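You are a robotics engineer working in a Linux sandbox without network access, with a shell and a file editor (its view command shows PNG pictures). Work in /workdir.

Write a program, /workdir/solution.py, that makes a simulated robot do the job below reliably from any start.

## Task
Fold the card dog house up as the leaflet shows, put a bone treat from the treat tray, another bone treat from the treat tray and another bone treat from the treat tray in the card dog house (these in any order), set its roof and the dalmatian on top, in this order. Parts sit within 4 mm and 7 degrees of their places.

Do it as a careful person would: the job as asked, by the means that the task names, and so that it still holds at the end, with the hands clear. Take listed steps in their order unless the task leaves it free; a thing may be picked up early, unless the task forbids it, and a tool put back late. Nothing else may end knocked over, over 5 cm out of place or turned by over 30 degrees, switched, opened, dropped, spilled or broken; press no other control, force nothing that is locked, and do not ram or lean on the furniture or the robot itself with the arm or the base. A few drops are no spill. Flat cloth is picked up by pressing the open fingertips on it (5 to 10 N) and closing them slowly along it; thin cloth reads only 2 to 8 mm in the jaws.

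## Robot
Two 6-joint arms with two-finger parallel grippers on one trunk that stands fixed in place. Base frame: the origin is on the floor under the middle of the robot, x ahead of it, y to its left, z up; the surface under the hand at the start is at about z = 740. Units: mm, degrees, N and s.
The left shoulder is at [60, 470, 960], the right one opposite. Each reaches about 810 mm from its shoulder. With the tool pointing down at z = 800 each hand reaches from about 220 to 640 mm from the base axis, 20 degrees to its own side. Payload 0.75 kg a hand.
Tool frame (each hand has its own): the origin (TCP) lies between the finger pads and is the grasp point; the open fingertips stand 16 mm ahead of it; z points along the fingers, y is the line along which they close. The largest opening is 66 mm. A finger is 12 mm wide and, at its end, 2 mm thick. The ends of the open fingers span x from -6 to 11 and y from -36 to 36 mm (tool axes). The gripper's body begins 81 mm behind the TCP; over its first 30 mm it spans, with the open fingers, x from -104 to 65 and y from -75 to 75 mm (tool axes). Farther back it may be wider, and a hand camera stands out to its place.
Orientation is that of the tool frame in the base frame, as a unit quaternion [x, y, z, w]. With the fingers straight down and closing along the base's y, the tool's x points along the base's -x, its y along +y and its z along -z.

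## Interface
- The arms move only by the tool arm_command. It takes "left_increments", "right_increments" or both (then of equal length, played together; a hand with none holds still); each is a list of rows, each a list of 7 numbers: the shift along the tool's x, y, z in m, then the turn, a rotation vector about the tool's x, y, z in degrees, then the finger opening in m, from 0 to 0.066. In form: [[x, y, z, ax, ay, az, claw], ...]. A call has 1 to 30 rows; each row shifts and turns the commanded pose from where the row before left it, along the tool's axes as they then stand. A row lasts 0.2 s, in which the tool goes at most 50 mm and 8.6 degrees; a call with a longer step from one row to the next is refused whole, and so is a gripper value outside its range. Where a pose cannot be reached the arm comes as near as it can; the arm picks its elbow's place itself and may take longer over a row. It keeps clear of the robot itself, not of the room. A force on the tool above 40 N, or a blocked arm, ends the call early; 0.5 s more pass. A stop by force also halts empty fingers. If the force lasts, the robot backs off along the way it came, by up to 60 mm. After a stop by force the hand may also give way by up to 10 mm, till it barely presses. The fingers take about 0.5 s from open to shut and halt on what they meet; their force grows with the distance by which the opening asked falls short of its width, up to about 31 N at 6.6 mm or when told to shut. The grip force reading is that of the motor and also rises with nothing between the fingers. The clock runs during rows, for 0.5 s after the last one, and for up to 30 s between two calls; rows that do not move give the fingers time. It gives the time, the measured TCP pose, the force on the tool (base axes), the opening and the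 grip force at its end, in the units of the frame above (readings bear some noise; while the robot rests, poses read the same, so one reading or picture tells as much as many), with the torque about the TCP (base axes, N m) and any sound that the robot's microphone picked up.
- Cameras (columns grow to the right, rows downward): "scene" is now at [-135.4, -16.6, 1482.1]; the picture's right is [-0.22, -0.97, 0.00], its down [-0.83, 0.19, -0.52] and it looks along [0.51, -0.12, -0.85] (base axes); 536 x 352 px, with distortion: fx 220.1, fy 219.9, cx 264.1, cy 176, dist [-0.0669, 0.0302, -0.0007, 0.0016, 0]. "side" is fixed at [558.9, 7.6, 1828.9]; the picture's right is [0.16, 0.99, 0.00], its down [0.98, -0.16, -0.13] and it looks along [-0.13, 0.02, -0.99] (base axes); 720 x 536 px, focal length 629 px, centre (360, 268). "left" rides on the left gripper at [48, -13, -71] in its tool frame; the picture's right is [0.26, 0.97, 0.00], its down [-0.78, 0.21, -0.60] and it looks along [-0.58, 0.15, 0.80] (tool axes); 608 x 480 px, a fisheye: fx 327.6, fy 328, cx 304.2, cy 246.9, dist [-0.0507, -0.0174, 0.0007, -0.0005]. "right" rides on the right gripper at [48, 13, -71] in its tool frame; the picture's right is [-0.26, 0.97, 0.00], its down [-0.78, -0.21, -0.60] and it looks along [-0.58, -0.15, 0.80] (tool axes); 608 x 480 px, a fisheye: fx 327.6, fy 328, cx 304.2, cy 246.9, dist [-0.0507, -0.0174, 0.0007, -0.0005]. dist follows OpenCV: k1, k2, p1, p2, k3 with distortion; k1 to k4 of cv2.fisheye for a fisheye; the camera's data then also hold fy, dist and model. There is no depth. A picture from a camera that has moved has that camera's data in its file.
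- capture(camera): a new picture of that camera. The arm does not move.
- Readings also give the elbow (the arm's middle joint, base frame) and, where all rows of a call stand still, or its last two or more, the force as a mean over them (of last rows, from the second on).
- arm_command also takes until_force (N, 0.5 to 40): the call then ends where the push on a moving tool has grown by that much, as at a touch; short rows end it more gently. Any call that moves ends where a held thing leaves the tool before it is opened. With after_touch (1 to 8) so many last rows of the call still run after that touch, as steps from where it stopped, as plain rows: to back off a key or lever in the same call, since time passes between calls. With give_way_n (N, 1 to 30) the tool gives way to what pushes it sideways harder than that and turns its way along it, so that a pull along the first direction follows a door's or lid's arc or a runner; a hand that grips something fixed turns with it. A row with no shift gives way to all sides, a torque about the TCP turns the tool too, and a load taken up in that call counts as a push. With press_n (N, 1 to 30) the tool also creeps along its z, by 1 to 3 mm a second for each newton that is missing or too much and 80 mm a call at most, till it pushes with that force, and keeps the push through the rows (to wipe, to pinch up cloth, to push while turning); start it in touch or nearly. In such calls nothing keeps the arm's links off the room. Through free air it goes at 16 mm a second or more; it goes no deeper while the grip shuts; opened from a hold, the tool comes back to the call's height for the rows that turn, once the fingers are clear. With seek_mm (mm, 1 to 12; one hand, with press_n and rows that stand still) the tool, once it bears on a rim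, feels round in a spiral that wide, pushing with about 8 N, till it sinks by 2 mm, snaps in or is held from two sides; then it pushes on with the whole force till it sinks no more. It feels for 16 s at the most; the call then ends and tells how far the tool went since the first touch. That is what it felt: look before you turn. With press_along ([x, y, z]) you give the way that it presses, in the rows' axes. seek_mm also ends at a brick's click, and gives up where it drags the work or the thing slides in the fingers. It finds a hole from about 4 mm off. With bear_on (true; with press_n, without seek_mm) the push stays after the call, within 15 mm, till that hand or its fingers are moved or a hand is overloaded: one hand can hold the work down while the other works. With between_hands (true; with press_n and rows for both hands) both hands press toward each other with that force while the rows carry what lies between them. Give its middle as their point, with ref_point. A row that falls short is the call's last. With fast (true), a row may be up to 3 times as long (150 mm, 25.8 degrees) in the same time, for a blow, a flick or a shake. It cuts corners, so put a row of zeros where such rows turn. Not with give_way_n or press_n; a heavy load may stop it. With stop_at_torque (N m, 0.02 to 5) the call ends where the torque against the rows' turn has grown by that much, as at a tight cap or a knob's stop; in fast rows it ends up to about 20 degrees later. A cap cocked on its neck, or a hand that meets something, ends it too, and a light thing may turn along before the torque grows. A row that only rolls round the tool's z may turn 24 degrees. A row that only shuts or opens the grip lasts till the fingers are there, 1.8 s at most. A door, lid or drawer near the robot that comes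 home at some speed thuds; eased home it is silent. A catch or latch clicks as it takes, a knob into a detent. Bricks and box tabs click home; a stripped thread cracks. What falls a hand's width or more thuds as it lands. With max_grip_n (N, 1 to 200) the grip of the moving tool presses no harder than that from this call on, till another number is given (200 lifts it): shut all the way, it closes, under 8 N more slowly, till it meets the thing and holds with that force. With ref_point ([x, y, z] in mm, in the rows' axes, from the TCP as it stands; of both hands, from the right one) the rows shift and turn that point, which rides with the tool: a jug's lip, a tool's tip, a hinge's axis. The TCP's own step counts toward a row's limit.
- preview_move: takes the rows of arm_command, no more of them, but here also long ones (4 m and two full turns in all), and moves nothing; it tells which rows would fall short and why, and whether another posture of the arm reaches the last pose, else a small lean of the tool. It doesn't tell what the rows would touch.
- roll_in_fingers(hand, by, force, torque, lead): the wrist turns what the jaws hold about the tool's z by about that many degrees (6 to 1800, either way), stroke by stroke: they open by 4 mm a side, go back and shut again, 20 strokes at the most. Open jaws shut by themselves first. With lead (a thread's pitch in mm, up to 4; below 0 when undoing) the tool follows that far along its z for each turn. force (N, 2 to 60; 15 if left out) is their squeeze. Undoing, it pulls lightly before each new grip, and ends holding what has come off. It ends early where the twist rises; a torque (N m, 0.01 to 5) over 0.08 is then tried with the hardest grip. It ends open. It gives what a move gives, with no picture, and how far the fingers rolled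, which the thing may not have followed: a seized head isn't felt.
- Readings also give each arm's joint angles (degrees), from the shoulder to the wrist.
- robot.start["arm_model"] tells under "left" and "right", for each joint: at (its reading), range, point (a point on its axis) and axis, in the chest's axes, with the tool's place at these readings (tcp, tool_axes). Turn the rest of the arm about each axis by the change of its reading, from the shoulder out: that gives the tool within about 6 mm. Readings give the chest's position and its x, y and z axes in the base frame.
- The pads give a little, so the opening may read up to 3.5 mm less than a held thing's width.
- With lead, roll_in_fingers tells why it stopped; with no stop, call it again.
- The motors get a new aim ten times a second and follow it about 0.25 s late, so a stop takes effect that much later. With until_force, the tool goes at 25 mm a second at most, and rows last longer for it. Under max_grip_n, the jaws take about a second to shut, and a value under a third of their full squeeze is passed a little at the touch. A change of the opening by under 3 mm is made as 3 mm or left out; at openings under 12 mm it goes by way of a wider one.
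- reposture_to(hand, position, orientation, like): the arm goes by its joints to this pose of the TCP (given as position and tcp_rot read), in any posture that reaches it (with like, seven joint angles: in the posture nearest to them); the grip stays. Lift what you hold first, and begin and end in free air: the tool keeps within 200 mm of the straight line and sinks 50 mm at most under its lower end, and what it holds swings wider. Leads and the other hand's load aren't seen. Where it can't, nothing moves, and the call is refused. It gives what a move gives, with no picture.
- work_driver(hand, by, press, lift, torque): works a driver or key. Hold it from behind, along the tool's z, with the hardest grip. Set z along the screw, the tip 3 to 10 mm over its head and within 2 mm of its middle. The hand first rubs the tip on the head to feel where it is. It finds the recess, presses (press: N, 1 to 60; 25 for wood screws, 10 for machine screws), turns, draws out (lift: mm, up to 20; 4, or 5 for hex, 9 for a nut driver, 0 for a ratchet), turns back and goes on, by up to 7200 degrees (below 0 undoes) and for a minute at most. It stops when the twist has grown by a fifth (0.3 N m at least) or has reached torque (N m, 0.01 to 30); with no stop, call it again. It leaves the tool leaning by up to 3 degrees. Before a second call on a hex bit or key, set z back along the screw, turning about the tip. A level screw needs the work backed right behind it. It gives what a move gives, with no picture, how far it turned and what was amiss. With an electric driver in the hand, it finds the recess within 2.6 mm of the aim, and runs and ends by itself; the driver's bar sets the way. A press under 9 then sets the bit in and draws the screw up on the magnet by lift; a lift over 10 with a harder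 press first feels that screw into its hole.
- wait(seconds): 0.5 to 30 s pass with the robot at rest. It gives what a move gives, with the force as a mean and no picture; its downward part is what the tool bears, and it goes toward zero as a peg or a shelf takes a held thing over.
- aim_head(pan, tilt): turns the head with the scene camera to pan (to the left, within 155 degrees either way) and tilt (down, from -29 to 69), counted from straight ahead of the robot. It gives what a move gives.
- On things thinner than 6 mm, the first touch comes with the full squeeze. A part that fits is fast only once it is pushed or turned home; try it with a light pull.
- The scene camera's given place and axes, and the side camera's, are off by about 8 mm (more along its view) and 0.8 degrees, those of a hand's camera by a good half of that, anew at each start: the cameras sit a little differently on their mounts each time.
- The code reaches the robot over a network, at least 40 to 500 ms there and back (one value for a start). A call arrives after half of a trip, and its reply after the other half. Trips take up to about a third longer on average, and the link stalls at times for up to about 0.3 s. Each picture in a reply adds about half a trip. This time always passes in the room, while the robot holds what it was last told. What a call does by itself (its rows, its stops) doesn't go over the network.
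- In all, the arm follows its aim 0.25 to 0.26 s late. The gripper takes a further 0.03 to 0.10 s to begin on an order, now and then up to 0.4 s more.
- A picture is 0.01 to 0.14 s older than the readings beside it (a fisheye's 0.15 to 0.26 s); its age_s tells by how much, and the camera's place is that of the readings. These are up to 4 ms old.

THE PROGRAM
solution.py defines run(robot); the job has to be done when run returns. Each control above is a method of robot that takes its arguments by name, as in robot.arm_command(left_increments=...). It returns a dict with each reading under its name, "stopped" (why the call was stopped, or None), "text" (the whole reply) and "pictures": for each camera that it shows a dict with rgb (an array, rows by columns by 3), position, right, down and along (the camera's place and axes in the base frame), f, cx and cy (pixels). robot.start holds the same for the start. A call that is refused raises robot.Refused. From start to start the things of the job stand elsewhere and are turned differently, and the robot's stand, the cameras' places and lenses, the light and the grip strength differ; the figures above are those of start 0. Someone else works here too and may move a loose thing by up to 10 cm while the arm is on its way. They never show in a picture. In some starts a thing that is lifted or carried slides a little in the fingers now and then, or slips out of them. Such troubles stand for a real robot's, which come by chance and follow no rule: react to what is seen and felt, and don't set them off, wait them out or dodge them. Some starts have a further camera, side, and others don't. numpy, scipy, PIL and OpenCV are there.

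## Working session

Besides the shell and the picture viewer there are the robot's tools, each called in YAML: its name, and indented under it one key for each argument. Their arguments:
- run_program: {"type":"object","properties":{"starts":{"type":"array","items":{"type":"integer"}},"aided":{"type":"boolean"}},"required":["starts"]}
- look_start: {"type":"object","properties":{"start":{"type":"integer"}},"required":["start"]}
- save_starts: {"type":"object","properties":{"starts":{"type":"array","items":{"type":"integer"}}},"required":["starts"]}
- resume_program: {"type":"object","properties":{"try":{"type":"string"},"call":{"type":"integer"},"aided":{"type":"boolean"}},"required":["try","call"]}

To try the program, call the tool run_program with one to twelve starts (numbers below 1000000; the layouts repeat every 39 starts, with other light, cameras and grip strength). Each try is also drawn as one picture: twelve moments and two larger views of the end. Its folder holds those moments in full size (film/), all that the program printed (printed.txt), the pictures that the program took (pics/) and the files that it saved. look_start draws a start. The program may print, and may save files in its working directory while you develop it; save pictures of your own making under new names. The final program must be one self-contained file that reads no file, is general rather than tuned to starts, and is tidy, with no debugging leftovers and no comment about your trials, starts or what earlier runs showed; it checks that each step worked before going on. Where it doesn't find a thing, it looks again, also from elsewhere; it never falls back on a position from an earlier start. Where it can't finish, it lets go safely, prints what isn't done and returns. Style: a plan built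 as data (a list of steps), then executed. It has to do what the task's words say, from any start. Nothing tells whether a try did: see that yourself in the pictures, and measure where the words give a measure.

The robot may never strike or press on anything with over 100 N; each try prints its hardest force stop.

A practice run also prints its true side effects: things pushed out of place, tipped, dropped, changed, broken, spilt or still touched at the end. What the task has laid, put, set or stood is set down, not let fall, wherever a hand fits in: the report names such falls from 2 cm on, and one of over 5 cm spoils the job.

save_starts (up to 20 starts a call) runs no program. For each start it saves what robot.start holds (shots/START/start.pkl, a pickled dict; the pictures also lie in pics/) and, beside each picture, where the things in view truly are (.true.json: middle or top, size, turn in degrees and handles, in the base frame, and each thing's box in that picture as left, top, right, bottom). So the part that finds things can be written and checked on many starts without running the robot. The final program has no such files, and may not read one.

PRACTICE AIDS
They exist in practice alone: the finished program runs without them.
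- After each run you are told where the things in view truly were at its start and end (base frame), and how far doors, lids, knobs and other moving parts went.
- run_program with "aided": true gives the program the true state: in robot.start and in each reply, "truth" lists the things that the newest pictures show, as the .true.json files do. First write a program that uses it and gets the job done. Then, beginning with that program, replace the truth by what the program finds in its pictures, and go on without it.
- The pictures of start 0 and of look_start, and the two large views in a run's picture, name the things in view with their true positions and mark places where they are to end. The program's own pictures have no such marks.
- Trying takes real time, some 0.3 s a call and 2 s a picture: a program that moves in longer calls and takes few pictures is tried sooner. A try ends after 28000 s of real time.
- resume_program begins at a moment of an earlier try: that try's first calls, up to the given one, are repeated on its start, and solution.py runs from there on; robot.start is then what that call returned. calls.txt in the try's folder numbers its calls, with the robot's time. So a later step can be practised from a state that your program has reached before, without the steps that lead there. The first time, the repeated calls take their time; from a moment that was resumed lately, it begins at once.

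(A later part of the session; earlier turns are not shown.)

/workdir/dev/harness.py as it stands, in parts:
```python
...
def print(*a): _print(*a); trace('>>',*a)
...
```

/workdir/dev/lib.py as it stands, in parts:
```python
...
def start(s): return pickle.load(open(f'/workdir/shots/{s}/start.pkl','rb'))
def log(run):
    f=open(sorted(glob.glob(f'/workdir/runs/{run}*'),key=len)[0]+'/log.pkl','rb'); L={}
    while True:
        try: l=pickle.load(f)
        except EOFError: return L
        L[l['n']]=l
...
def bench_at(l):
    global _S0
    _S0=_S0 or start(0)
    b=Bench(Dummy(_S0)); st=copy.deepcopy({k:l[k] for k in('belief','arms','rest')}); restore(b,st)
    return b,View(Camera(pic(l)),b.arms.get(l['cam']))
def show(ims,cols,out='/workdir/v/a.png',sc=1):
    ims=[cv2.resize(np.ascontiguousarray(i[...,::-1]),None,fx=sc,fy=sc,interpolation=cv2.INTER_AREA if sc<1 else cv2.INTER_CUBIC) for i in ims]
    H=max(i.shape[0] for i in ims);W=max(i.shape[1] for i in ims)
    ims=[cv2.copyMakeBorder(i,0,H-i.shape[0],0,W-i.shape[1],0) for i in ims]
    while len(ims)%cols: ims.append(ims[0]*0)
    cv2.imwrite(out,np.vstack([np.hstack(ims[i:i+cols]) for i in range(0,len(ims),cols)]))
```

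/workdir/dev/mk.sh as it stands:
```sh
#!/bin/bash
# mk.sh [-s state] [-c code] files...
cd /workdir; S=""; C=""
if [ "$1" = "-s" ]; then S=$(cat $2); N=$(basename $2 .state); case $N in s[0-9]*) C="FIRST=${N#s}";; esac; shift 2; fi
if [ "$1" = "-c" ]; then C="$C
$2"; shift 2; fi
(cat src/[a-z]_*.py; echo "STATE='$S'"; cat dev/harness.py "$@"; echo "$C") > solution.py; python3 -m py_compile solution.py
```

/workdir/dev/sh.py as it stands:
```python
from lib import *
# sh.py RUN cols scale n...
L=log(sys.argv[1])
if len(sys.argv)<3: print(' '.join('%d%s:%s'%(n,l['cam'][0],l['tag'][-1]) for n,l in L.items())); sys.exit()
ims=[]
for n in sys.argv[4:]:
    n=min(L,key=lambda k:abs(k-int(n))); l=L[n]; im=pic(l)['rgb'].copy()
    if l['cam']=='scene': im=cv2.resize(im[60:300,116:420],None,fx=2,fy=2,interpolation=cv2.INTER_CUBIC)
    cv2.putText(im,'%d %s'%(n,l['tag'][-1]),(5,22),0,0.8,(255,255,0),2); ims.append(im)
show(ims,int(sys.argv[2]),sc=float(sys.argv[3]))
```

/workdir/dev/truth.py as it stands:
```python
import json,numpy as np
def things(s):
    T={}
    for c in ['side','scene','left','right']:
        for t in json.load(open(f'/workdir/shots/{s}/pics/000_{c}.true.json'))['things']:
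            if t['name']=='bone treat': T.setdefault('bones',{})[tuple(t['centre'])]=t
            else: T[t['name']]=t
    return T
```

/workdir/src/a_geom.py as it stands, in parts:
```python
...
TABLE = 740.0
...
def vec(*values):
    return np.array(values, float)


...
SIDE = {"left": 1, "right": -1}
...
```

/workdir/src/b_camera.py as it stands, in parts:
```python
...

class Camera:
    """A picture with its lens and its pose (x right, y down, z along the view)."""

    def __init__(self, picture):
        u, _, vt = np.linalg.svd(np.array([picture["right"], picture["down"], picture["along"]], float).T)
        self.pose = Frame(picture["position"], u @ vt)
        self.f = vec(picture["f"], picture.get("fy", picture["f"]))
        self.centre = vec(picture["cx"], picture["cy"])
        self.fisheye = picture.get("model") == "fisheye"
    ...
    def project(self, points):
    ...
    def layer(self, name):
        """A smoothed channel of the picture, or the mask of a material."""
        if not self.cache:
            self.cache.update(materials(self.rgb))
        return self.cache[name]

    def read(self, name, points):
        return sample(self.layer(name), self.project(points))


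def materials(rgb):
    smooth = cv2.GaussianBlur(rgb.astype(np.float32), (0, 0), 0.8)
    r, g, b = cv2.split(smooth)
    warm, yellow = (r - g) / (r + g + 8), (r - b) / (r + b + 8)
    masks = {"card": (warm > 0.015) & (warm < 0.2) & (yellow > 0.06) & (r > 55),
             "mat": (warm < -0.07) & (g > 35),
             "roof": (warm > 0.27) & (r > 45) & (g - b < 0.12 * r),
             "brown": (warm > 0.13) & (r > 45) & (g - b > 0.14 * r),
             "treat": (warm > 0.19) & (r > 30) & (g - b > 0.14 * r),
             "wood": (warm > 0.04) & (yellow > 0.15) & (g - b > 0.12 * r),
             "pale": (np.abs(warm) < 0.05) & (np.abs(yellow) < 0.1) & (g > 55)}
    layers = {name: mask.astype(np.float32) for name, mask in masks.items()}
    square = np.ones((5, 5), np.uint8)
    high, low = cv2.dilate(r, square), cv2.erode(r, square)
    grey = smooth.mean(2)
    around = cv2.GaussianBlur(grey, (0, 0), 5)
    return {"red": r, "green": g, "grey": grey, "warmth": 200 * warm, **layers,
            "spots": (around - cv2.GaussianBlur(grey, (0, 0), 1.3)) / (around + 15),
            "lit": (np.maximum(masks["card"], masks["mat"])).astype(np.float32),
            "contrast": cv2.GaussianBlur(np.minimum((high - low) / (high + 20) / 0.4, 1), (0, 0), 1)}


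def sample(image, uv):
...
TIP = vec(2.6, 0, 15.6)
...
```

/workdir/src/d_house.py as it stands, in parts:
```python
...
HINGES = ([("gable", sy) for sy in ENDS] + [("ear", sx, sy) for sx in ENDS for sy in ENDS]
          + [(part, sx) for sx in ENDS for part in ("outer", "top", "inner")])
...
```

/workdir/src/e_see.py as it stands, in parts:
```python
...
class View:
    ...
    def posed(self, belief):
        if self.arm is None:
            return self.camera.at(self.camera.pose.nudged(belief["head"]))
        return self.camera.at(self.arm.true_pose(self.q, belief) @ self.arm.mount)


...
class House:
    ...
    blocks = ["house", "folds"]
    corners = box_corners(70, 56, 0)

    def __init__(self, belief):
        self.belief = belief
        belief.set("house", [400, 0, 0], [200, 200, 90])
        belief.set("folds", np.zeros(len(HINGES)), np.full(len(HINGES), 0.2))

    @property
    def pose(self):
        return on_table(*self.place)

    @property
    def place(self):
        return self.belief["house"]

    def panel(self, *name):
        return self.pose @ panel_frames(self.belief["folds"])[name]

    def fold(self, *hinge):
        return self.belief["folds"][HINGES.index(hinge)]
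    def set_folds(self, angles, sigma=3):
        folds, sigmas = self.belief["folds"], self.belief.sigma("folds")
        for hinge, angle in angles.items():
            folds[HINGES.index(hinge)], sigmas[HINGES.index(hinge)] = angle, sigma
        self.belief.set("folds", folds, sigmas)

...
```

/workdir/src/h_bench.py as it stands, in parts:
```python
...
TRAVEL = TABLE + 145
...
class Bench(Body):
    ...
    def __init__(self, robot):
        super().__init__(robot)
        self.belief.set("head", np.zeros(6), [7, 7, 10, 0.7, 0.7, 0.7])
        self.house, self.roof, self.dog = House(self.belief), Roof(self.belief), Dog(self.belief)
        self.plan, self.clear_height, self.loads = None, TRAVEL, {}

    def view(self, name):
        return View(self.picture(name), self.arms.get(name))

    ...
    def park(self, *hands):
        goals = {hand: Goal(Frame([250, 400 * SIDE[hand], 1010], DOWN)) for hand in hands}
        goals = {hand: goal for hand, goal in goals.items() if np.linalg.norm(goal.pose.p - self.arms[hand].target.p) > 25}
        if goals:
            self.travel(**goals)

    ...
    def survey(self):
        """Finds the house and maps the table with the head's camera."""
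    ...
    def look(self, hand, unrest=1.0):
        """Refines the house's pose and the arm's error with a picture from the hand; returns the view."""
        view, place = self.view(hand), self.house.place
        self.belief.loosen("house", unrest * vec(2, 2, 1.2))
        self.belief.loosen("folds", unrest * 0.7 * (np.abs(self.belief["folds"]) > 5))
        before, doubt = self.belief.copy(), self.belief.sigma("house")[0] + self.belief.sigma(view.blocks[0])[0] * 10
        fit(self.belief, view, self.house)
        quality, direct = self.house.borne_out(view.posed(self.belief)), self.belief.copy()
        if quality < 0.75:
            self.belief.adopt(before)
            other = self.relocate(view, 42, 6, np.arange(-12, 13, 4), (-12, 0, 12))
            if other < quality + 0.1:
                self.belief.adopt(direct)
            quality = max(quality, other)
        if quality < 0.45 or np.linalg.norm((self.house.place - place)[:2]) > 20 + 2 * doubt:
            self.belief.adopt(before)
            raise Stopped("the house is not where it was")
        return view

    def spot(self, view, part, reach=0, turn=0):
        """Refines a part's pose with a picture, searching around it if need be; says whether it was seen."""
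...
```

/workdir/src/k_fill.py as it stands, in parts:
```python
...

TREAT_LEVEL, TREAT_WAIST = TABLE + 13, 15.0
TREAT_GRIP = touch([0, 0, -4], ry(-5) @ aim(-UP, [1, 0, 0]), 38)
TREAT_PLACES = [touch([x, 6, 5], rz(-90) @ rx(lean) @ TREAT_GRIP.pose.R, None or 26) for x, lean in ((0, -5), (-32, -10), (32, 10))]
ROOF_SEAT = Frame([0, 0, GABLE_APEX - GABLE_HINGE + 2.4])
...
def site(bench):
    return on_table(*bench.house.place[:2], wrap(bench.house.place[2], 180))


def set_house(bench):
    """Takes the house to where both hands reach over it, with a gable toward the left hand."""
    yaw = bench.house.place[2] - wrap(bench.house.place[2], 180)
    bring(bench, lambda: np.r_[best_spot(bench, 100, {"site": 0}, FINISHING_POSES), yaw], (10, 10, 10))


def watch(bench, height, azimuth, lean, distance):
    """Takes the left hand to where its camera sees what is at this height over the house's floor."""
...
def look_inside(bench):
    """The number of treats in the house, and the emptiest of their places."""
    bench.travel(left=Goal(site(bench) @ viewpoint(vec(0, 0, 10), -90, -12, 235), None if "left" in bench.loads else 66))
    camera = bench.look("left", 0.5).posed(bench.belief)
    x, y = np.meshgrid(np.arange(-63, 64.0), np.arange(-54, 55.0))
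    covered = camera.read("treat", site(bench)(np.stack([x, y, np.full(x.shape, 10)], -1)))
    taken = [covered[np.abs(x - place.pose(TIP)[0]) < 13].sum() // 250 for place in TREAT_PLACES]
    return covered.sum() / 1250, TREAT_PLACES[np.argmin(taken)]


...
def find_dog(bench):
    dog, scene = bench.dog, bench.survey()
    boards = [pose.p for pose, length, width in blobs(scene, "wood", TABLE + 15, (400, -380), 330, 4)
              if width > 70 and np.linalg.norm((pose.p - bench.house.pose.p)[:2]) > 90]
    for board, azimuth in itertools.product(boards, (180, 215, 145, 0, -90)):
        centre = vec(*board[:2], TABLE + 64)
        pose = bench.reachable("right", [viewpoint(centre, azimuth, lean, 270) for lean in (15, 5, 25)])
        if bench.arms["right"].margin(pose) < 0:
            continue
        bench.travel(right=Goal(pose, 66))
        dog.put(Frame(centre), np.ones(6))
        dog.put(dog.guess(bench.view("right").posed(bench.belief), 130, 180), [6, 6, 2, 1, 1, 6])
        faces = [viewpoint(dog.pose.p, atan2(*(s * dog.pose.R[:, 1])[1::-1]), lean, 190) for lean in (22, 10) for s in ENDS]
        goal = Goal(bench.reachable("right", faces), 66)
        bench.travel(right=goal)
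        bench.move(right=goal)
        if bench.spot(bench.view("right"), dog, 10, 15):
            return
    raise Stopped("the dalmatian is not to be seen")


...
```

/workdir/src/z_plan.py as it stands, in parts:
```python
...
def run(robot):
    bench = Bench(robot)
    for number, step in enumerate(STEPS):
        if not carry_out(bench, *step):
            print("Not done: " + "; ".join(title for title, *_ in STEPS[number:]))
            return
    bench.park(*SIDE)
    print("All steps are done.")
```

View /workdir/v/a.png

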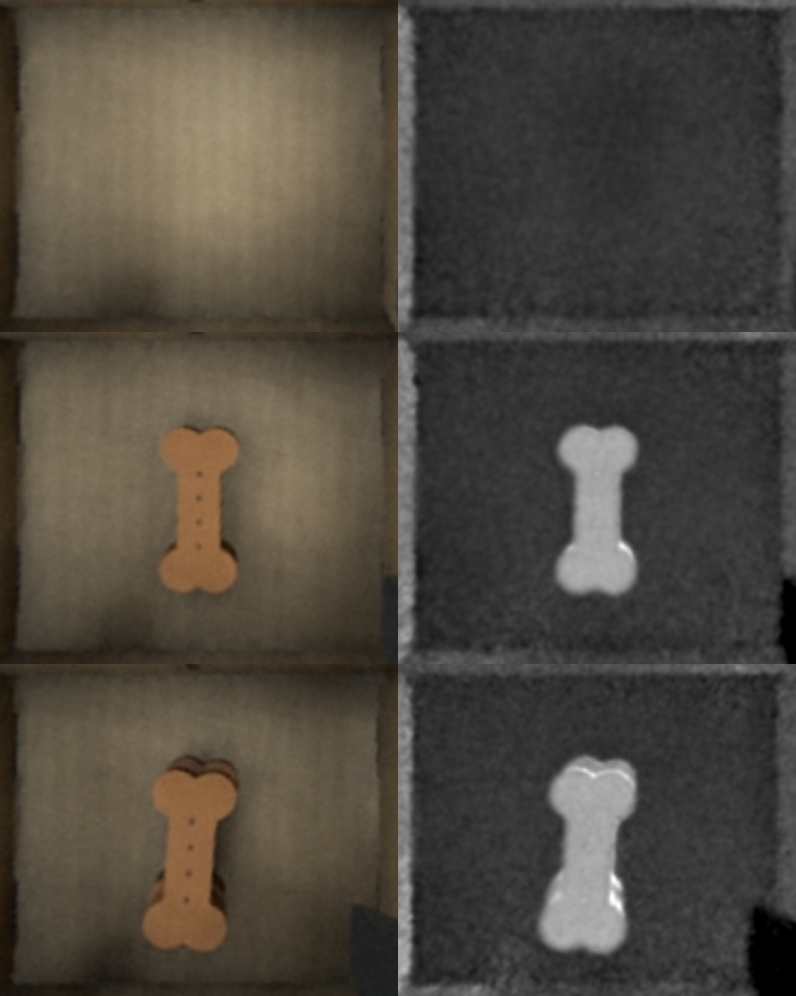

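```bash
cd /workdir/dev && ls ../shots | wc -l && cat > t7.py <<'E'
from lib import *
import os
for s in sorted(map(int,os.listdir('../shots'))):
    st=start(s); out=[]
    for name in ('scene','left','right'):
        cam=Camera(st['pictures'][name]); m=cam.layer('mat')>0
        rgb=cam.rgb[m].astype(float)
        med=np.median(rgb,0) if m.sum()>500 else np.ones(3)
        w=cam.layer('warmth')/200
        br=(w>0.10)&(cam.layer('red')>45)&(cam.layer('roof')==0)
        out.append('%s mat %s r/g %.2f b/g %.2f'%(name[0],med,med[0]/med[1],med[2]/med[1]))
    if s%3==0: print(s,' | '.join(out))
E
python3 t7.py
```

```text
39
0 s mat [59. 87. 80.] r/g 0.68 b/g 0.92 | l mat [ 68. 108. 102.] r/g 0.63 b/g 0.94 | r mat [55. 83. 77.] r/g 0.66 b/g 0.93
3 s mat [ 86. 127. 115.] r/g 0.68 b/g 0.91 | l mat [ 86. 129. 118.] r/g 0.67 b/g 0.91 | r mat [ 84. 125. 112.] r/g 0.67 b/g 0.90
6 s mat [ 74. 101.  81.] r/g 0.73 b/g 0.80 | l mat [69. 94. 76.] r/g 0.73 b/g 0.81 | r mat [ 70. 100.  84.] r/g 0.70 b/g 0.84
9 s mat [61. 87. 74.] r/g 0.70 b/g 0.85 | l mat [60. 88. 76.] r/g 0.68 b/g 0.86 | r mat [68. 97. 83.] r/g 0.70 b/g 0.86
12 s mat [69. 98. 84.] r/g 0.70 b/g 0.86 | l mat [66. 99. 87.] r/g 0.67 b/g 0.88 | r mat [68. 95. 81.] r/g 0.72 b/g 0.85
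15 s mat [58. 86. 73.] r/g 0.67 b/g 0.85 | l mat [69. 96. 79.] r/g 0.72 b/g 0.82 | r mat [68. 97. 82.] r/g 0.70 b/g 0.85
18 s mat [ 80. 114.  98.] r/g 0.70 b/g 0.86 | l mat [75. 97. 78.] r/g 0.77 b/g 0.80 | r mat [ 81. 110.  93.] r/g 0.74 b/g 0.85
21 s mat [ 77. 109.  95.] r/g 0.71 b/g 0.87 | l mat [ 73. 113.  99.] r/g 0.65 b/g 0.88 | r mat [ 72. 107.  91.] r/g 0.67 b/g 0.85
24 s mat [57. 84. 75.] r/g 0.68 b/g 0.89 | l mat [54. 76. 66.] r/g 0.71 b/g 0.87 | r mat [60. 87. 78.] r/g 0.69 b/g 0.90
27 s mat [59. 81. 68.] r/g 0.73 b/g 0.84 | l mat [70. 98. 85.] r/g 0.71 b/g 0.87 | r mat [70. 93. 77.] r/g 0.75 b/g 0.83
30 s mat [72. 95. 77.] r/g 0.76 b/g 0.81 | l mat [ 76. 106.  88.] r/g 0.72 b/g 0.83 | r mat [ 74. 100.  83.] r/g 0.74 b/g 0.83
33 s mat [65. 89. 79.] r/g 0.73 b/g 0.89 | l mat [60. 84. 75.] r/g 0.71 b/g 0.89 | r mat [ 87. 126. 116.] r/g 0.69 b/g 0.92
36 s mat [66. 96. 85.] r/g 0.69 b/g 0.89 | l mat [ 81. 116. 101.] r/g 0.70 b/g 0.87 | r mat [ 88. 123. 105.] r/g 0.72 b/g 0.85
```

```bash
cd /workdir && python3 - <<'E'
import re
def sub(f,a,b,n=1):
    s=open(f).read(); assert a in s,(f,a); open(f,'w').write(s.replace(a,b,n))
sub('src/b_camera.py','''def materials(rgb):
    smooth = cv2.GaussianBlur(rgb.astype(np.float32), (0, 0), 0.8)
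''','''def balanced(rgb):
    """The picture, smoothed and freed of its colour cast by way of the green mat."""
    smooth = cv2.GaussianBlur(rgb.astype(np.float32), (0, 0), 0.8)
    r, g, b = cv2.split(smooth)
    mat = (r < 0.85 * g) & (b < g) & (g > 35)
    if mat.mean() < 0.02:
        return smooth
    return smooth * np.clip(MAT_COLOUR / np.median(smooth[mat] / g[mat, None], 0), 0.85, 1.15).astype(np.float32)


def materials(rgb):
    smooth = balanced(rgb)
''')
sub('src/b_camera.py','''class Camera:''','''MAT_COLOUR = vec(0.7, 1, 0.865)


class Camera:''')
sub('src/b_camera.py','''             "treat": (warm > 0.19) & (r > 30) & (g - b > 0.14 * r),
''','')
sub('src/h_bench.py','''unrest * 0.7 * (np.abs(self.belief["folds"]) > 5))''','''unrest * 0.7 * (np.abs(self.belief["folds"]) > 5) * (not self.house.finished))''')
sub('src/h_bench.py','''self.plan, self.clear_height, self.loads = None, TRAVEL, {}''','''self.plan, self.clear_height, self.loads, self.free_place = None, TRAVEL, {}, None''')
sub('src/e_see.py','''    def panel(self, *name):''','''    @property
    def finished(self):
        return self.belief["folds"].min() > 75

    def panel(self, *name):''')
sub('src/k_fill.py',', None or 26)',', 0)')
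sub('src/k_fill.py','''    set_house(bench)
    watch(bench, 40''','''    bench.house.set_folds(dict.fromkeys(HINGES, 90), 0.4)
    set_house(bench)
    watch(bench, 40''')
sub('src/k_fill.py','''    x, y = np.meshgrid(np.arange(-63, 64.0), np.arange(-54, 55.0))
    covered = camera.read("treat", site(bench)(np.stack([x, y, np.full(x.shape, 10)], -1)))
    taken = [covered[np.abs(x - place.pose(TIP)[0]) < 13].sum() // 250 for place in TREAT_PLACES]
    return covered.sum() / 1250, TREAT_PLACES[np.argmin(taken)]''','''    x, y = np.meshgrid(np.arange(-58, 59.0), np.arange(-50, 51.0))
    warmth = camera.read("warmth", site(bench)(np.stack([x, y, np.full(x.shape, 14)], -1)))
    covered = warmth > np.percentile(warmth, 25) + 14
    taken = [covered[np.abs(x - place.pose(TIP)[0]) < 13].sum() // 250 for place in TREAT_PLACES]
    return covered.sum() / TREAT_AREA, TREAT_PLACES[np.argmin(taken)]''')
sub('src/k_fill.py','TREAT_LEVEL, TREAT_WAIST = TABLE + 13, 15.0','TREAT_LEVEL, TREAT_WAIST, TREAT_AREA = TABLE + 13, 15.0, 1080')
E
cd dev; cat > t6.py <<'E'
from lib import *
L=log('036')
for n in (331,354,379):
    b,v=bench_at(L[n]); cam=v.posed(b.belief)
    x, y = np.meshgrid(np.arange(-58, 59.0), np.arange(-50, 51.0))
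    w=cam.read('warmth',site(b)(np.stack([x, y, np.full(x.shape, 14)], -1)))
    print(n,np.percentile(w,[1,10,50,80,90,95,99]), (w>np.percentile(w,25)+14).sum())
import collections
print(collections.Counter(t['name'] for s in range(39) for t in things(s) if 'card' not in t['name']))
E
python3 t6.py; cat truth.py
```

```text
331 [16.8 18.3 19.6 20.3 20.7 21.  21.5] 0
354 [16.9 18.5 20.1 21.2 26.9 42.3 43.5] 1058
379 [ 9.  18.7 20.5 21.9 40.7 43.1 44.4] 1427
import json,numpy as np
def things(s):
    T={}
    for c in ['side','scene','left','right']:
        for t in json.load(open(f'/workdir/shots/{s}/pics/000_{c}.true.json'))['things']:
            if t['name']=='bone treat': T.setdefault('bones',{})[tuple(t['centre'])]=t
            else: T[t['name']]=t
    return TTraceback (most recent call last):
  File "/workdir/dev/t6.py", line 9, in <module>
    print(collections.Counter(t['name'] for s in range(39) for t in things(s) if 'card' not in t['name']))
          ~~~~~~~~~~~~~~~~~~~^^^^^^^^^^^^^^^^^^^^^^^^^^^^^^^^^^^^^^^^^^^^^^^^^^^^^^^^^^^^^^^^^^^^^^^^^^^^
    self.update(iterable, **kwds)
    ~~~~~~~~~~~^^^^^^^^^^^^^^^^^^
    _count_elements(self, iterable)
    ~~~~~~~~~~~~~~~^^^^^^^^^^^^^^^^
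  File "/workdir/dev/t6.py", line 9, in <genexpr>
    print(collections.Counter(t['name'] for s in range(39) for t in things(s) if 'card' not in t['name']))
                                                                                               ~^^^^^^^^
TypeError: string indices must be integers, not 'str'
```

```bash
cd /workdir && (cd dev; python3 -c "
from lib import *
import collections
print(collections.Counter(k for s in range(39) for k in things(s) if 'card' not in k), collections.Counter(len(things(s)['bones']) for s in range(39)))"); dev/mk.sh -s runs/033_start0/end.state -c 'FIRST=7;LAST=12;VERBOSE=1'
```

```text
Counter({'bones': 39, 'red dog house roof': 39, 'stamped dalmatian': 39, 'treat tray': 25, 'roof holder': 5}) Counter({3: 39})
```

resume_program:
  try: "033_start0"
  call: 314
  aided: true

```text
start 0: the program ran to its end; ended at 1001 s after 143 calls; force stops 0; side effects: kennel pup is still touched; picture: runs/037_start0/film.png
truly, at the start (base frame, mm): card dog house middle [463.0, 38.0, 741.0], turned 120.0 degrees; bone treat middle [433.0, 399.0, 753.0], turned 82.0 degrees; card dog house inside top [460.0, 36.0, 742.0], turned 120.0 degrees; bone treat middle [492.0, 379.0, 753.0], turned 75.0 degrees; bone treat middle [551.0, 358.0, 753.0], turned 68.0 degrees; red dog house roof middle [518.0, -329.0, 792.0], turned -129.0 degrees; stamped dalmatian middle [379.0, -254.0, 804.0], turned -85.0 degrees; card dog house right inner wall middle [386.0, 170.0, 741.0], turned to -0.0 degrees (shut 90.0, open 0.0); card dog house right wall top middle [400.0, 146.0, 741.0], turned to -0.0 degrees (shut 90.0, open 0.0); card dog house right outer wall middle [414.0, 121.0, 741.0], turned to 0.0 degrees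 (shut 90.0, open 0.0); card dog house right front ear middle [486.0, 158.0, 741.0], turned to 0.0 degrees (shut 90.0, open 0.0); card dog house right back ear middle [347.0, 77.0, 741.0], turned to 0.0 degrees (shut 90.0, open 0.0); card dog house back gable middle [379.0, -12.0, 741.0], turned to -0.0 degrees (shut 90.0, open 0.0); treat tray middle [492.0, 379.0, 746.0], turned 75.0 degrees; card dog house left back ear middle [441.0, -83.0, 741.0], turned to 0.0 degrees (shut 90.0, open 0.0); card dog house front gable middle [548.0, 87.0, 741.0], turned to -0.0 degrees (shut 90.0, open 0.0)
truly, at the end (base frame, mm): card dog house middle [390.0, -19.0, 741.0], turned 1.0 degrees; bone treat middle [391.0, -15.0, 750.0], turned -88.0 degrees; bone treat middle [359.0, -18.0, 750.0], turned -88.0 degrees; bone treat middle [424.0, -15.0, 750.0], turned -89.0 degrees; red dog house roof middle [390.0, -20.0, 825.0], turned -179.0 degrees; stamped dalmatian middle [389.0, -20.0, 948.0], turned 1.0 degrees; card dog house left wall top middle [321.0, -20.0, 793.0], turned to 90.4 degrees (shut 90.0, open 0.0); card dog house right wall top middle [459.0, -18.0, 793.0], turned to 89.6 degrees (shut 90.0, open 0.0); card dog house front gable middle [391.0, -76.0, 783.0], turned to 89.2 degrees (shut 90.0, open 0.0); card dog house back gable middle [389.0, 37.0, 783.0], turned to 88.9 degrees (shut 90.0, open 0.0); card dog house left inner wall middle [324.0, -20.0, 767.0], turned to 90.1 degrees (shut 90.0, open 0.0); card dog house left outer wall middle [319.0, -20.0, 767.0], turned to 89.5 degrees (shut 90.0, open 0.0); roof holder middle [456.0, -247.0, 754.0], turned -85.0 degrees; dog house leaflet middle [753.0, 46.0, 873.0], turned -90.0 degrees; treat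 tray middle [492.0, 379.0, 746.0], turned 75.0 degrees
truly, parts that move: card dog house right inner wall turns from 90 (shut) to 0 (open) degrees: -0 at the start, -0 to 90.4 on the way, 90.4 at the end; card dog house right wall top turns from 90 (shut) to 0 (open) degrees: -0 at the start, -0 to 89.6 on the way, 89.6 at the end; card dog house right outer wall turns from 90 (shut) to 0 (open) degrees: 0 at the start, 0 to 89.5 on the way, 89.5 at the end; card dog house right front ear turns from 90 (shut) to 0 (open) degrees: 0 at the start, 0 to 89.5 on the way, 89.5 at the end; card dog house right back ear turns from 90 (shut) to 0 (open) degrees: 0 at the start, 0 to 89.5 on the way, 89.5 at the end; card dog house back gable turns from 90 (shut) to 0 (open) degrees: -0 at the start, -0 to 88.9 on the way, 88.9 at the end; card dog house left back ear turns from 90 (shut) to 0 (open) degrees: 0 at the start, 0 to 89.5 on the way, 89.5 at the end; card dog house front gable turns from 90 (shut) to 0 (open) degrees: -0 at the start, -0 to 89.2 on the way, 89.2 at the end
Trying to set the dalmatian on top: out of the left arm's range
Trying to set the dalmatian on top: out of the left arm's range
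Trying to set the dalmatian on top: out of the left arm's range
Not done: set the dalmatian on top
```

```bash
cd /workdir && cat runs/037_start0/trace.txt | cut -c1-200; cd dev; python3 sh.py 037
```

```text
MARK s7 314
 #315 survey [434.1  54.1  93. ] q0.88 room 204 edge 230 err [-3.9  0.1  1. ] 
  way ('right', 1, -1, 20) [434.1  54.1  93. ] [384. -24. 180.]
  #317 look r q0.98 err [-5.7 -2.4  0.5] 
 #325 survey [388.6 -21.5 181.2] q0.84 room 132 edge 230 err [-3.4  0.5  1.2] 
  #328 look l q0.89 err [-6.2 -1.9  0. ] 
STEP 7 set the house between the hands and find its door True calls 328 clock None real 33
MARK s8 328
  #331 look l q0.98 err [-6.4 -3.2 -0.1] 
  #331 inside 0.00 [0. 6. 5.] [[47.0, 424.0, 12.0], [106.0, 404.0, 12.0], [165.0, 383.0, 12.0]]
 #333 survey [388.4 -21.8 361.2] q0.87 room 131 edge 230 err [-3.6  0.2  1.2] 
  #342 took left 12.9
  #346 look l q0.97 err [-5.6 -3.3  0.1] 
  #353 look l q0.98 err [-5.9 -2.8  0.1] 
  #353 inside 0.98 [-32.   6.   5.] [[8.0, 6.0, 9.0], [106.0, 404.0, 12.0], [47.0, 424.0, 12.0]]
STEP 8 put the first treat in True calls 353 clock None real 43
MARK s9 353
  #355 look l q0.98 err [-6.1 -3.3 -0.1] 
  #355 inside 0.98 [-32.   6.   5.] [[8.0, 6.0, 9.0], [106.0, 404.0, 12.0], [47.0, 424.0, 12.0]]
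 #357 survey [389.2 -22.  361.6] q0.81 room 131 edge 230 err [-2.8 -0.   1.6] 
  #366 took left 12.9
  #370 look l q0.94 err [-5.2 -2.6  0.5] 
  #378 look l q0.98 err [-6.7 -2.8  0.7] 
  #378 inside 2.02 [32.  6.  5.] [[10.0, 7.0, 9.0], [-26.0, 6.0, 9.0], [43.0, 424.0, 12.0]]
STEP 9 put the second treat in True calls 378 clock None real 43
MARK s10 378
  #380 look l q0.98 err [-6.5 -2.5  0.5] 
  #380 inside 2.01 [32.  6.  5.] [[9.0, 7.0, 9.0], [-27.0, 5.0, 9.0], [42.0, 424.0, 12.0]]
 #382 survey [388.9 -21.4 360.8] q0.88 room 135 edge 230 err [-5.1  0.6  1.8] 
  #391 took left 12.9
  #394 look l q0.96 err [-5.6 -2.   0.5] 
  #402 look l q0.97 err [-4.4 -4.2 -0.2] 
  #402 inside 3.05 [0. 6. 5.] [[6.0, 8.0, 9.0], [-26.0, 6.0, 9.0], [39.0, 8.0, 9.0]]
STEP 10 put the third treat in True calls 402 clock None real 43
MARK s11 402
 #404 survey [386.2 -20.6 361.7] q0.84 room 135 edge 230 err [-3.8 -1.6  0.7] 
  #406 spot r roof True q0.91 rel [ 115.6 -316.9   71. ] [ 7.2  3.2 48.8] true [ 122.6 -312.2   72. ] yaw -130 tilt 7
  #409 spot r roof True q0.84 rel [ 116.4 -316.4   71.8] [ 7.1  3.1 48.9] true [ 122.6 -312.2   72. ] yaw -130 tilt 7
  #411 spot r roof True q0.87 rel [ 116.4 -316.2   71.7] [ 7.1  3.1 48.9] true [ 122.6 -312.2   72. ] yaw -130 tilt 7
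  #416 took right 2.2
  #422 spot r roof True q0.85 rel [  1.4  -0.7 164.4] [-0.4 -0.5  0.1] true [  4.   -1.1 164. ] yaw -179 tilt 0
  #423 look l q0.97 err [-4.6 -2.   0.3] 
  #423 spot l roof True q0.82 rel [  2.8   0.2 163.7] [ 0.2 -0.6  0.9] true [  4.   -1.1 164. ] yaw -179 tilt 0
  #425 spot r roof True q0.85 rel [  1.    0.2 130.1] [ 0.2 -0.5 -0.4] true [  2.  -1. 131.] yaw -180 tilt 0
  #426 look l q0.97 err [-5.7 -2.6  0.1] 
  #426 spot l roof True q0.85 rel [  1.1   0.7 129.8] [ 0.3 -0.5 -0.3] true [  2.  -1. 130.] yaw -180 tilt 0
  #433 spot r roof True q0.87 rel [ -1.    1.8 104.6] [ 0.2 -0.3 -0.1] true [ -0.  -1. 105.] yaw -180 tilt 0
  #434 look l q0.96 err [-5.4 -3.7 -0.2] 
  #434 spot l roof True q0.85 rel [ -0.5   1.1 104.4] [ 0.5 -0.3  0.2] true [ -0.  -1. 105.] yaw -180 tilt 0
STEP 11 set the roof on True calls 434 clock None real 56
MARK s12 434
 #436 survey [368.7 -21.1 277.2] q0.60 room 137 edge 230 err [-21.3  -2.1 -83.8] 
  #441 spot r dog True q1.00 rel [233.5 -25.7  64.1] [-0.1  0.2 -2.4] true [ -15.1 -234.8   63. ] yaw -86 tilt 1
  #447 took right 1.5
>> Trying to set the dalmatian on top: out of the left arm's range
>> Trying to set the dalmatian on top: out of the left arm's range
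>> Trying to set the dalmatian on top: out of the left arm's range
STEP 12 set the dalmatian on top False calls 457 clock 1000.7 real 57
>> Not done: set the dalmatian on top
MARK end 457
315s:survey 317r:look 325s:survey 328l:look 331l:look 333s:survey 335l:fetch_treat 337l:fetch_treat 346l:look 353l:look 355l:look 357s:survey 359l:fetch_treat 361l:fetch_treat 370l:look 378l:look 380l:look 382s:survey 384l:fetch_treat 386l:fetch_treat 394l:look 402l:look 404s:survey 406r:find_roof 409r:fetch_roof 411r:fetch_roof 422r:put_roof 423l:look 425r:put_roof 426l:look 433r:roof_sits 434l:look 436s:survey 438r:find_dog 441r:find_dog
```

```bash
cd /workdir/dev && python3 sh.py 037 3 0.75 411 425 426 433 434 441
```

```text
(no output)
```

View /workdir/v/a.png

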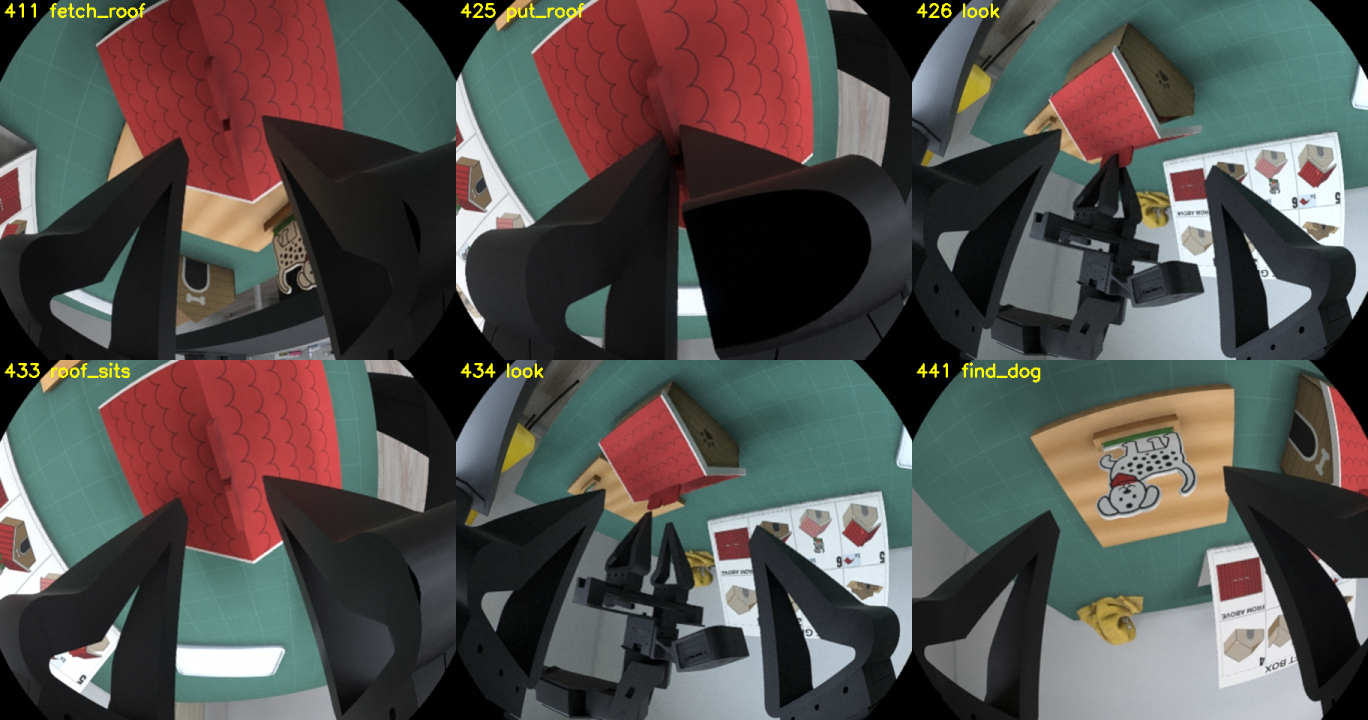

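```bash
cd /workdir && python3 - <<'E'
def sub(f,a,b,n=1):
    s=open(f).read(); assert a in s,(f,a); open(f,'w').write(s.replace(a,b,n))
sub('src/k_fill.py','''    dog, scene = bench.dog, bench.survey()
    boards''','''    bench.park(*SIDE)
    dog, scene = bench.dog, bench.view("scene").posed(bench.belief)
    boards''')
E
dev/mk.sh -s runs/037_start0/s12.state -c 'VERBOSE=1'
```

```text
(no output)
```

resume_program:
  try: "037_start0"
  call: 434
  aided: true

```text
start 0: the program ran to its end; ended at 1023 s after 40 calls; force stops 0; side effects: none; picture: runs/038_start0/film.png
truly, at the start (base frame, mm): card dog house middle [463.0, 38.0, 741.0], turned 120.0 degrees; bone treat middle [433.0, 399.0, 753.0], turned 82.0 degrees; card dog house inside top [460.0, 36.0, 742.0], turned 120.0 degrees; bone treat middle [492.0, 379.0, 753.0], turned 75.0 degrees; bone treat middle [551.0, 358.0, 753.0], turned 68.0 degrees; red dog house roof middle [518.0, -329.0, 792.0], turned -129.0 degrees; stamped dalmatian middle [379.0, -254.0, 804.0], turned -85.0 degrees; card dog house right inner wall middle [386.0, 170.0, 741.0], turned to -0.0 degrees (shut 90.0, open 0.0); card dog house right wall top middle [400.0, 146.0, 741.0], turned to -0.0 degrees (shut 90.0, open 0.0); card dog house right outer wall middle [414.0, 121.0, 741.0], turned to 0.0 degrees (shut 90.0, open 0.0); card dog house right front ear middle [486.0, 158.0, 741.0], turned to 0.0 degrees (shut 90.0, open 0.0); card dog house right back ear middle [347.0, 77.0, 741.0], turned to 0.0 degrees (shut 90.0, open 0.0); card dog house back gable middle [379.0, -12.0, 741.0], turned to -0.0 degrees (shut 90.0, open 0.0); treat tray middle [492.0, 379.0, 746.0], turned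 75.0 degrees; card dog house left back ear middle [441.0, -83.0, 741.0], turned to 0.0 degrees (shut 90.0, open 0.0); card dog house front gable middle [548.0, 87.0, 741.0], turned to -0.0 degrees (shut 90.0, open 0.0)
truly, at the end (base frame, mm): card dog house middle [388.0, -21.0, 741.0], turned 1.0 degrees; bone treat middle [389.0, -17.0, 750.0], turned -88.0 degrees; bone treat middle [357.0, -19.0, 750.0], turned -88.0 degrees; bone treat middle [422.0, -17.0, 750.0], turned -89.0 degrees; red dog house roof middle [388.0, -22.0, 825.0], turned -179.0 degrees; stamped dalmatian middle [388.0, -22.0, 897.0], turned 1.0 degrees; treat tray middle [492.0, 379.0, 746.0], turned 75.0 degrees; roof holder middle [457.0, -247.0, 754.0], turned -85.0 degrees; card dog house front gable middle [389.0, -77.0, 783.0], turned to 89.2 degrees (shut 90.0, open 0.0); card dog house left front ear middle [320.0, -54.0, 766.0], turned to 89.5 degrees (shut 90.0, open 0.0); card dog house left wall top middle [319.0, -22.0, 793.0], turned to 90.4 degrees (shut 90.0, open 0.0); card dog house left outer wall middle [317.0, -22.0, 767.0], turned to 89.5 degrees (shut 90.0, open 0.0); card dog house left inner wall middle [321.0, -22.0, 767.0], turned to 90.1 degrees (shut 90.0, open 0.0)
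truly, parts that move: card dog house right inner wall turns from 90 (shut) to 0 (open) degrees: -0 at the start, -0 to 90.4 on the way, 90.4 at the end; card dog house right wall top turns from 90 (shut) to 0 (open) degrees: -0 at the start, -0 to 89.6 on the way, 89.6 at the end; card dog house right outer wall turns from 90 (shut) to 0 (open) degrees: 0 at the start, 0 to 89.5 on the way, 89.5 at the end; card dog house right front ear turns from 90 (shut) to 0 (open) degrees: 0 at the start, 0 to 89.5 on the way, 89.5 at the end; card dog house right back ear turns from 90 (shut) to 0 (open) degrees: 0 at the start, 0 to 89.5 on the way, 89.5 at the end; card dog house back gable turns from 90 (shut) to 0 (open) degrees: -0 at the start, -0 to 88.9 on the way, 88.9 at the end; card dog house left back ear turns from 90 (shut) to 0 (open) degrees: 0 at the start, 0 to 89.5 on the way, 89.5 at the end; card dog house front gable turns from 90 (shut) to 0 (open) degrees: -0 at the start, -0 to 89.2 on the way, 89.2 at the end
All steps are done.
```

```bash
cd /workdir && cat runs/038_start0/trace.txt | cut -c1-200; cd dev; python3 sh.py 038;  python3 sh.py 038 3 0.75 451 452 455 456 466 472
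```

```text
MARK s12 434
  #441 spot r dog True q1.00 rel [ -15.5 -233.9   63.7] [  0.   -0.1 -86.3] true [ -15.1 -234.8   63. ] yaw -86 tilt 1
  #450 took right 1.5
  #456 spot r roof True q0.71 rel [ -0.6   1.2 104.7] [ 0.4 -0.2  0.1] true [ -0.  -1. 105.] yaw -180 tilt 0
  #457 spot l roof True q0.90 rel [ -0.3   0.9 104.7] [ 0.7  0.  -0. ] true [ -0.  -1. 105.] yaw -180 tilt 0
  #457 spot l dog True q0.79 rel [ -1.5   1.  208.8] [ 0.3 -0.2  0.3] true [ -2.  -1. 208.] yaw 0 tilt 0
  #459 spot r roof True q0.76 rel [ -0.5   0.8 104.7] [ 0.5  0.1 -0.2] true [ -0.  -1. 105.] yaw -180 tilt 0
  #460 spot l roof True q0.91 rel [ -0.3   0.7 104.7] [ 0.6  0.1 -0.1] true [ -0.  -1. 105.] yaw -180 tilt 0
  #460 spot l dog True q0.79 rel [  0.1   0.9 184. ] [ 0.7 -0.2 -0.3] true [  0.   0. 184.] yaw -1 tilt 1
  #467 spot l roof False q0.39 rel [ -0.3   0.7 104.7] [ 0.6  0.1 -0.1] true [ -0.  -1. 105.] yaw -180 tilt 0
  #471 spot l roof True q0.77 rel [ -0.6   0.5 104.7] [ 0.7  0.2 -0.1] true [ -0.  -1. 105.] yaw -180 tilt 0
  #471 spot l dog True q1.00 rel [ -1.4  -0.5 156.4] [-0.1 -0.1 -0.4] true [ -0.  -1. 156.] yaw 0 tilt 0
STEP 12 set the dalmatian on top True calls 471 clock None real 69
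>> All steps are done.
MARK end 474
436s:find_dog 438r:find_dog 441r:find_dog 456r:put_dog 457l:put_dog 459r:put_dog 460l:put_dog 467l:put_dog 471l:put_dog
```

View /workdir/v/a.png

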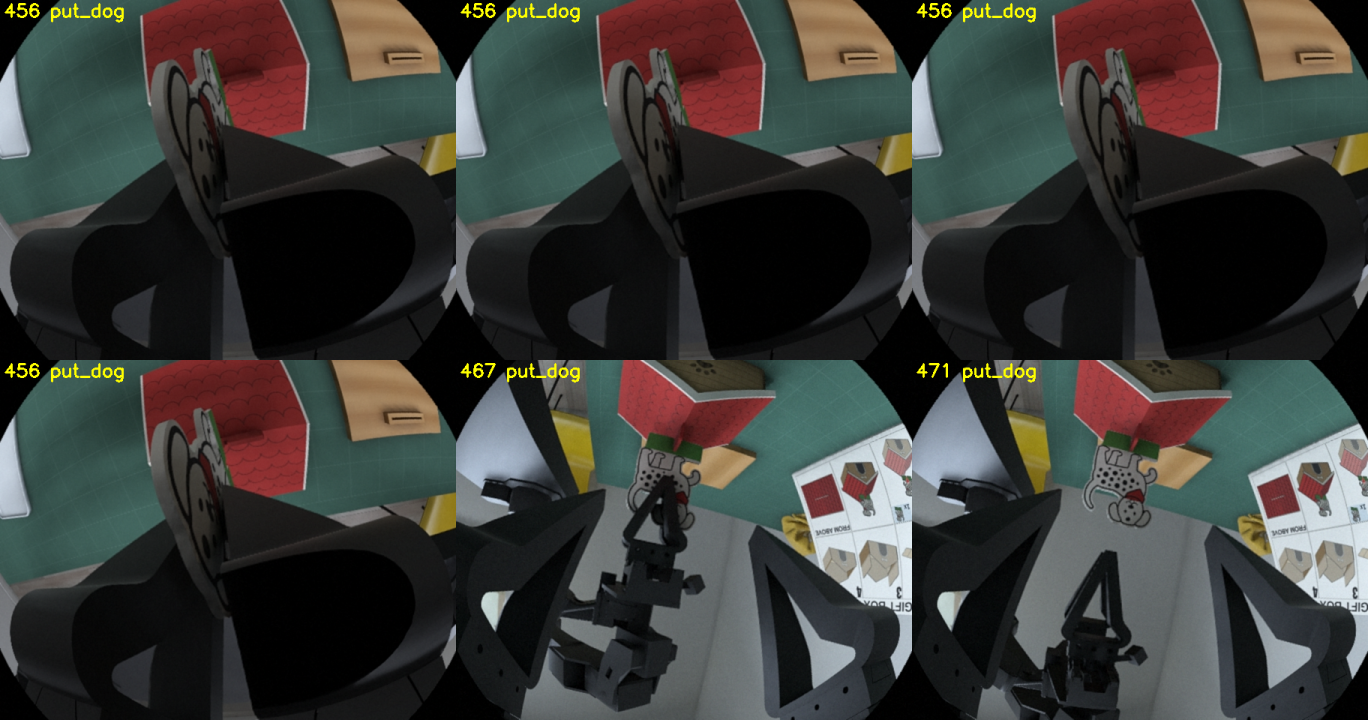

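View /workdir/runs/038_start0/film.png

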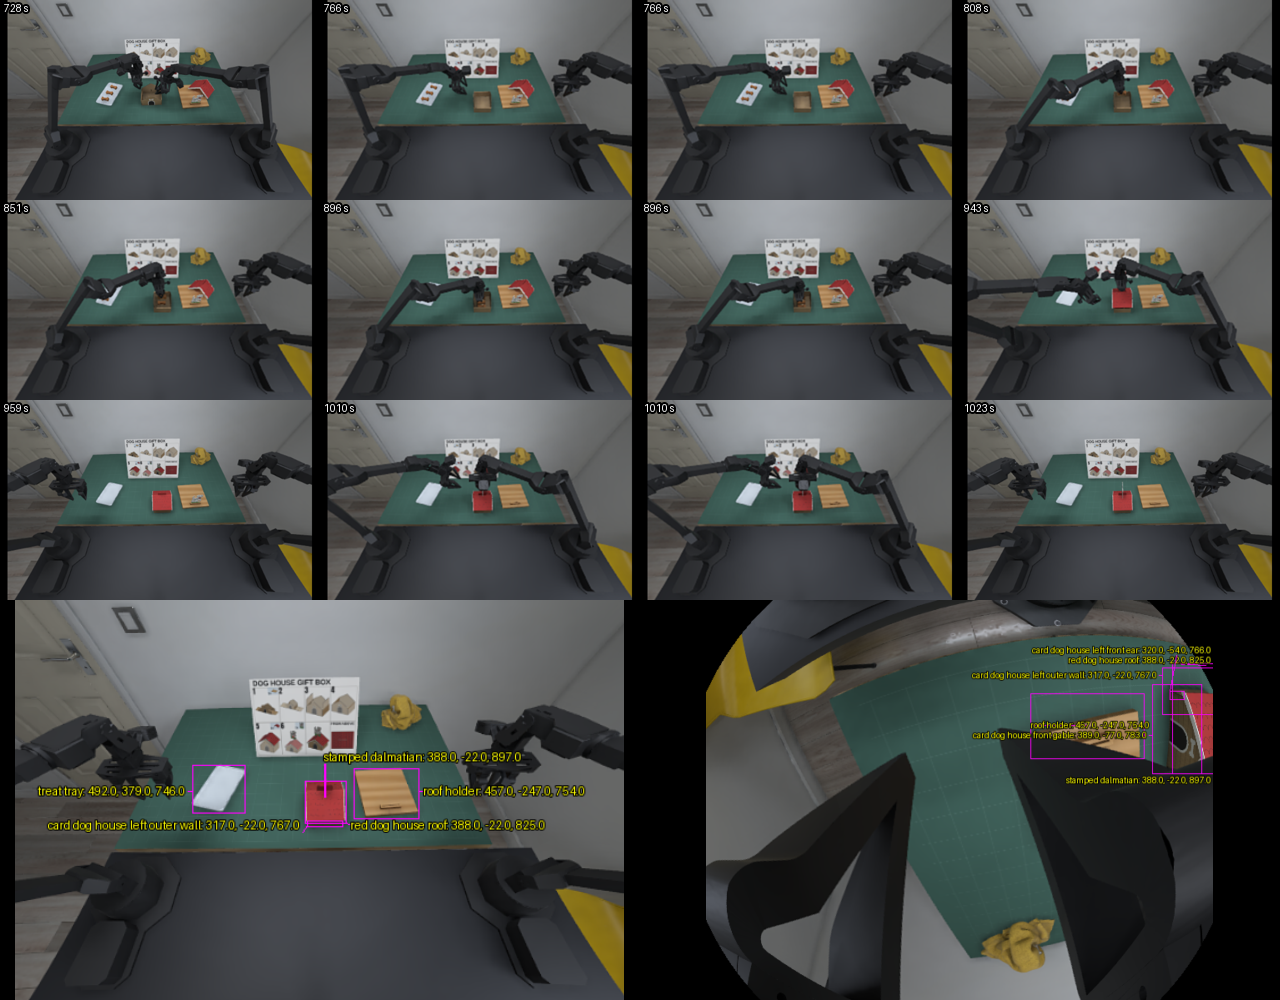

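```bash
cd /workdir/dev && cat > t8.py <<'E'
from lib import *
L=log('038')
ims=[]
for n in (457,460,467,471):
    b,v=bench_at(L[n]); cam=v.posed(b.belief)
    b.spot(v,b.dog,10,12); cam=v.posed(b.belief)
    x, z = np.meshgrid(np.arange(-42, 42.1,.2), np.arange(52, -70,-.2))
    P=b.dog.pose(np.stack([x, 0*x+1, z], -1))
    rgb=np.clip(sample(cam.rgb.astype(np.float32),cam.project(P))*1.6,0,255).astype(np.uint8)
    for zz in (-48,-38): rgb[int((52-zz)/.2),::6]=(255,255,0)
    rgb[::6,210]=(255,255,0)
    ims.append(rgb)
show(ims,4,sc=0.8)
E
python3 t8.py
```

```text
(no output)
```

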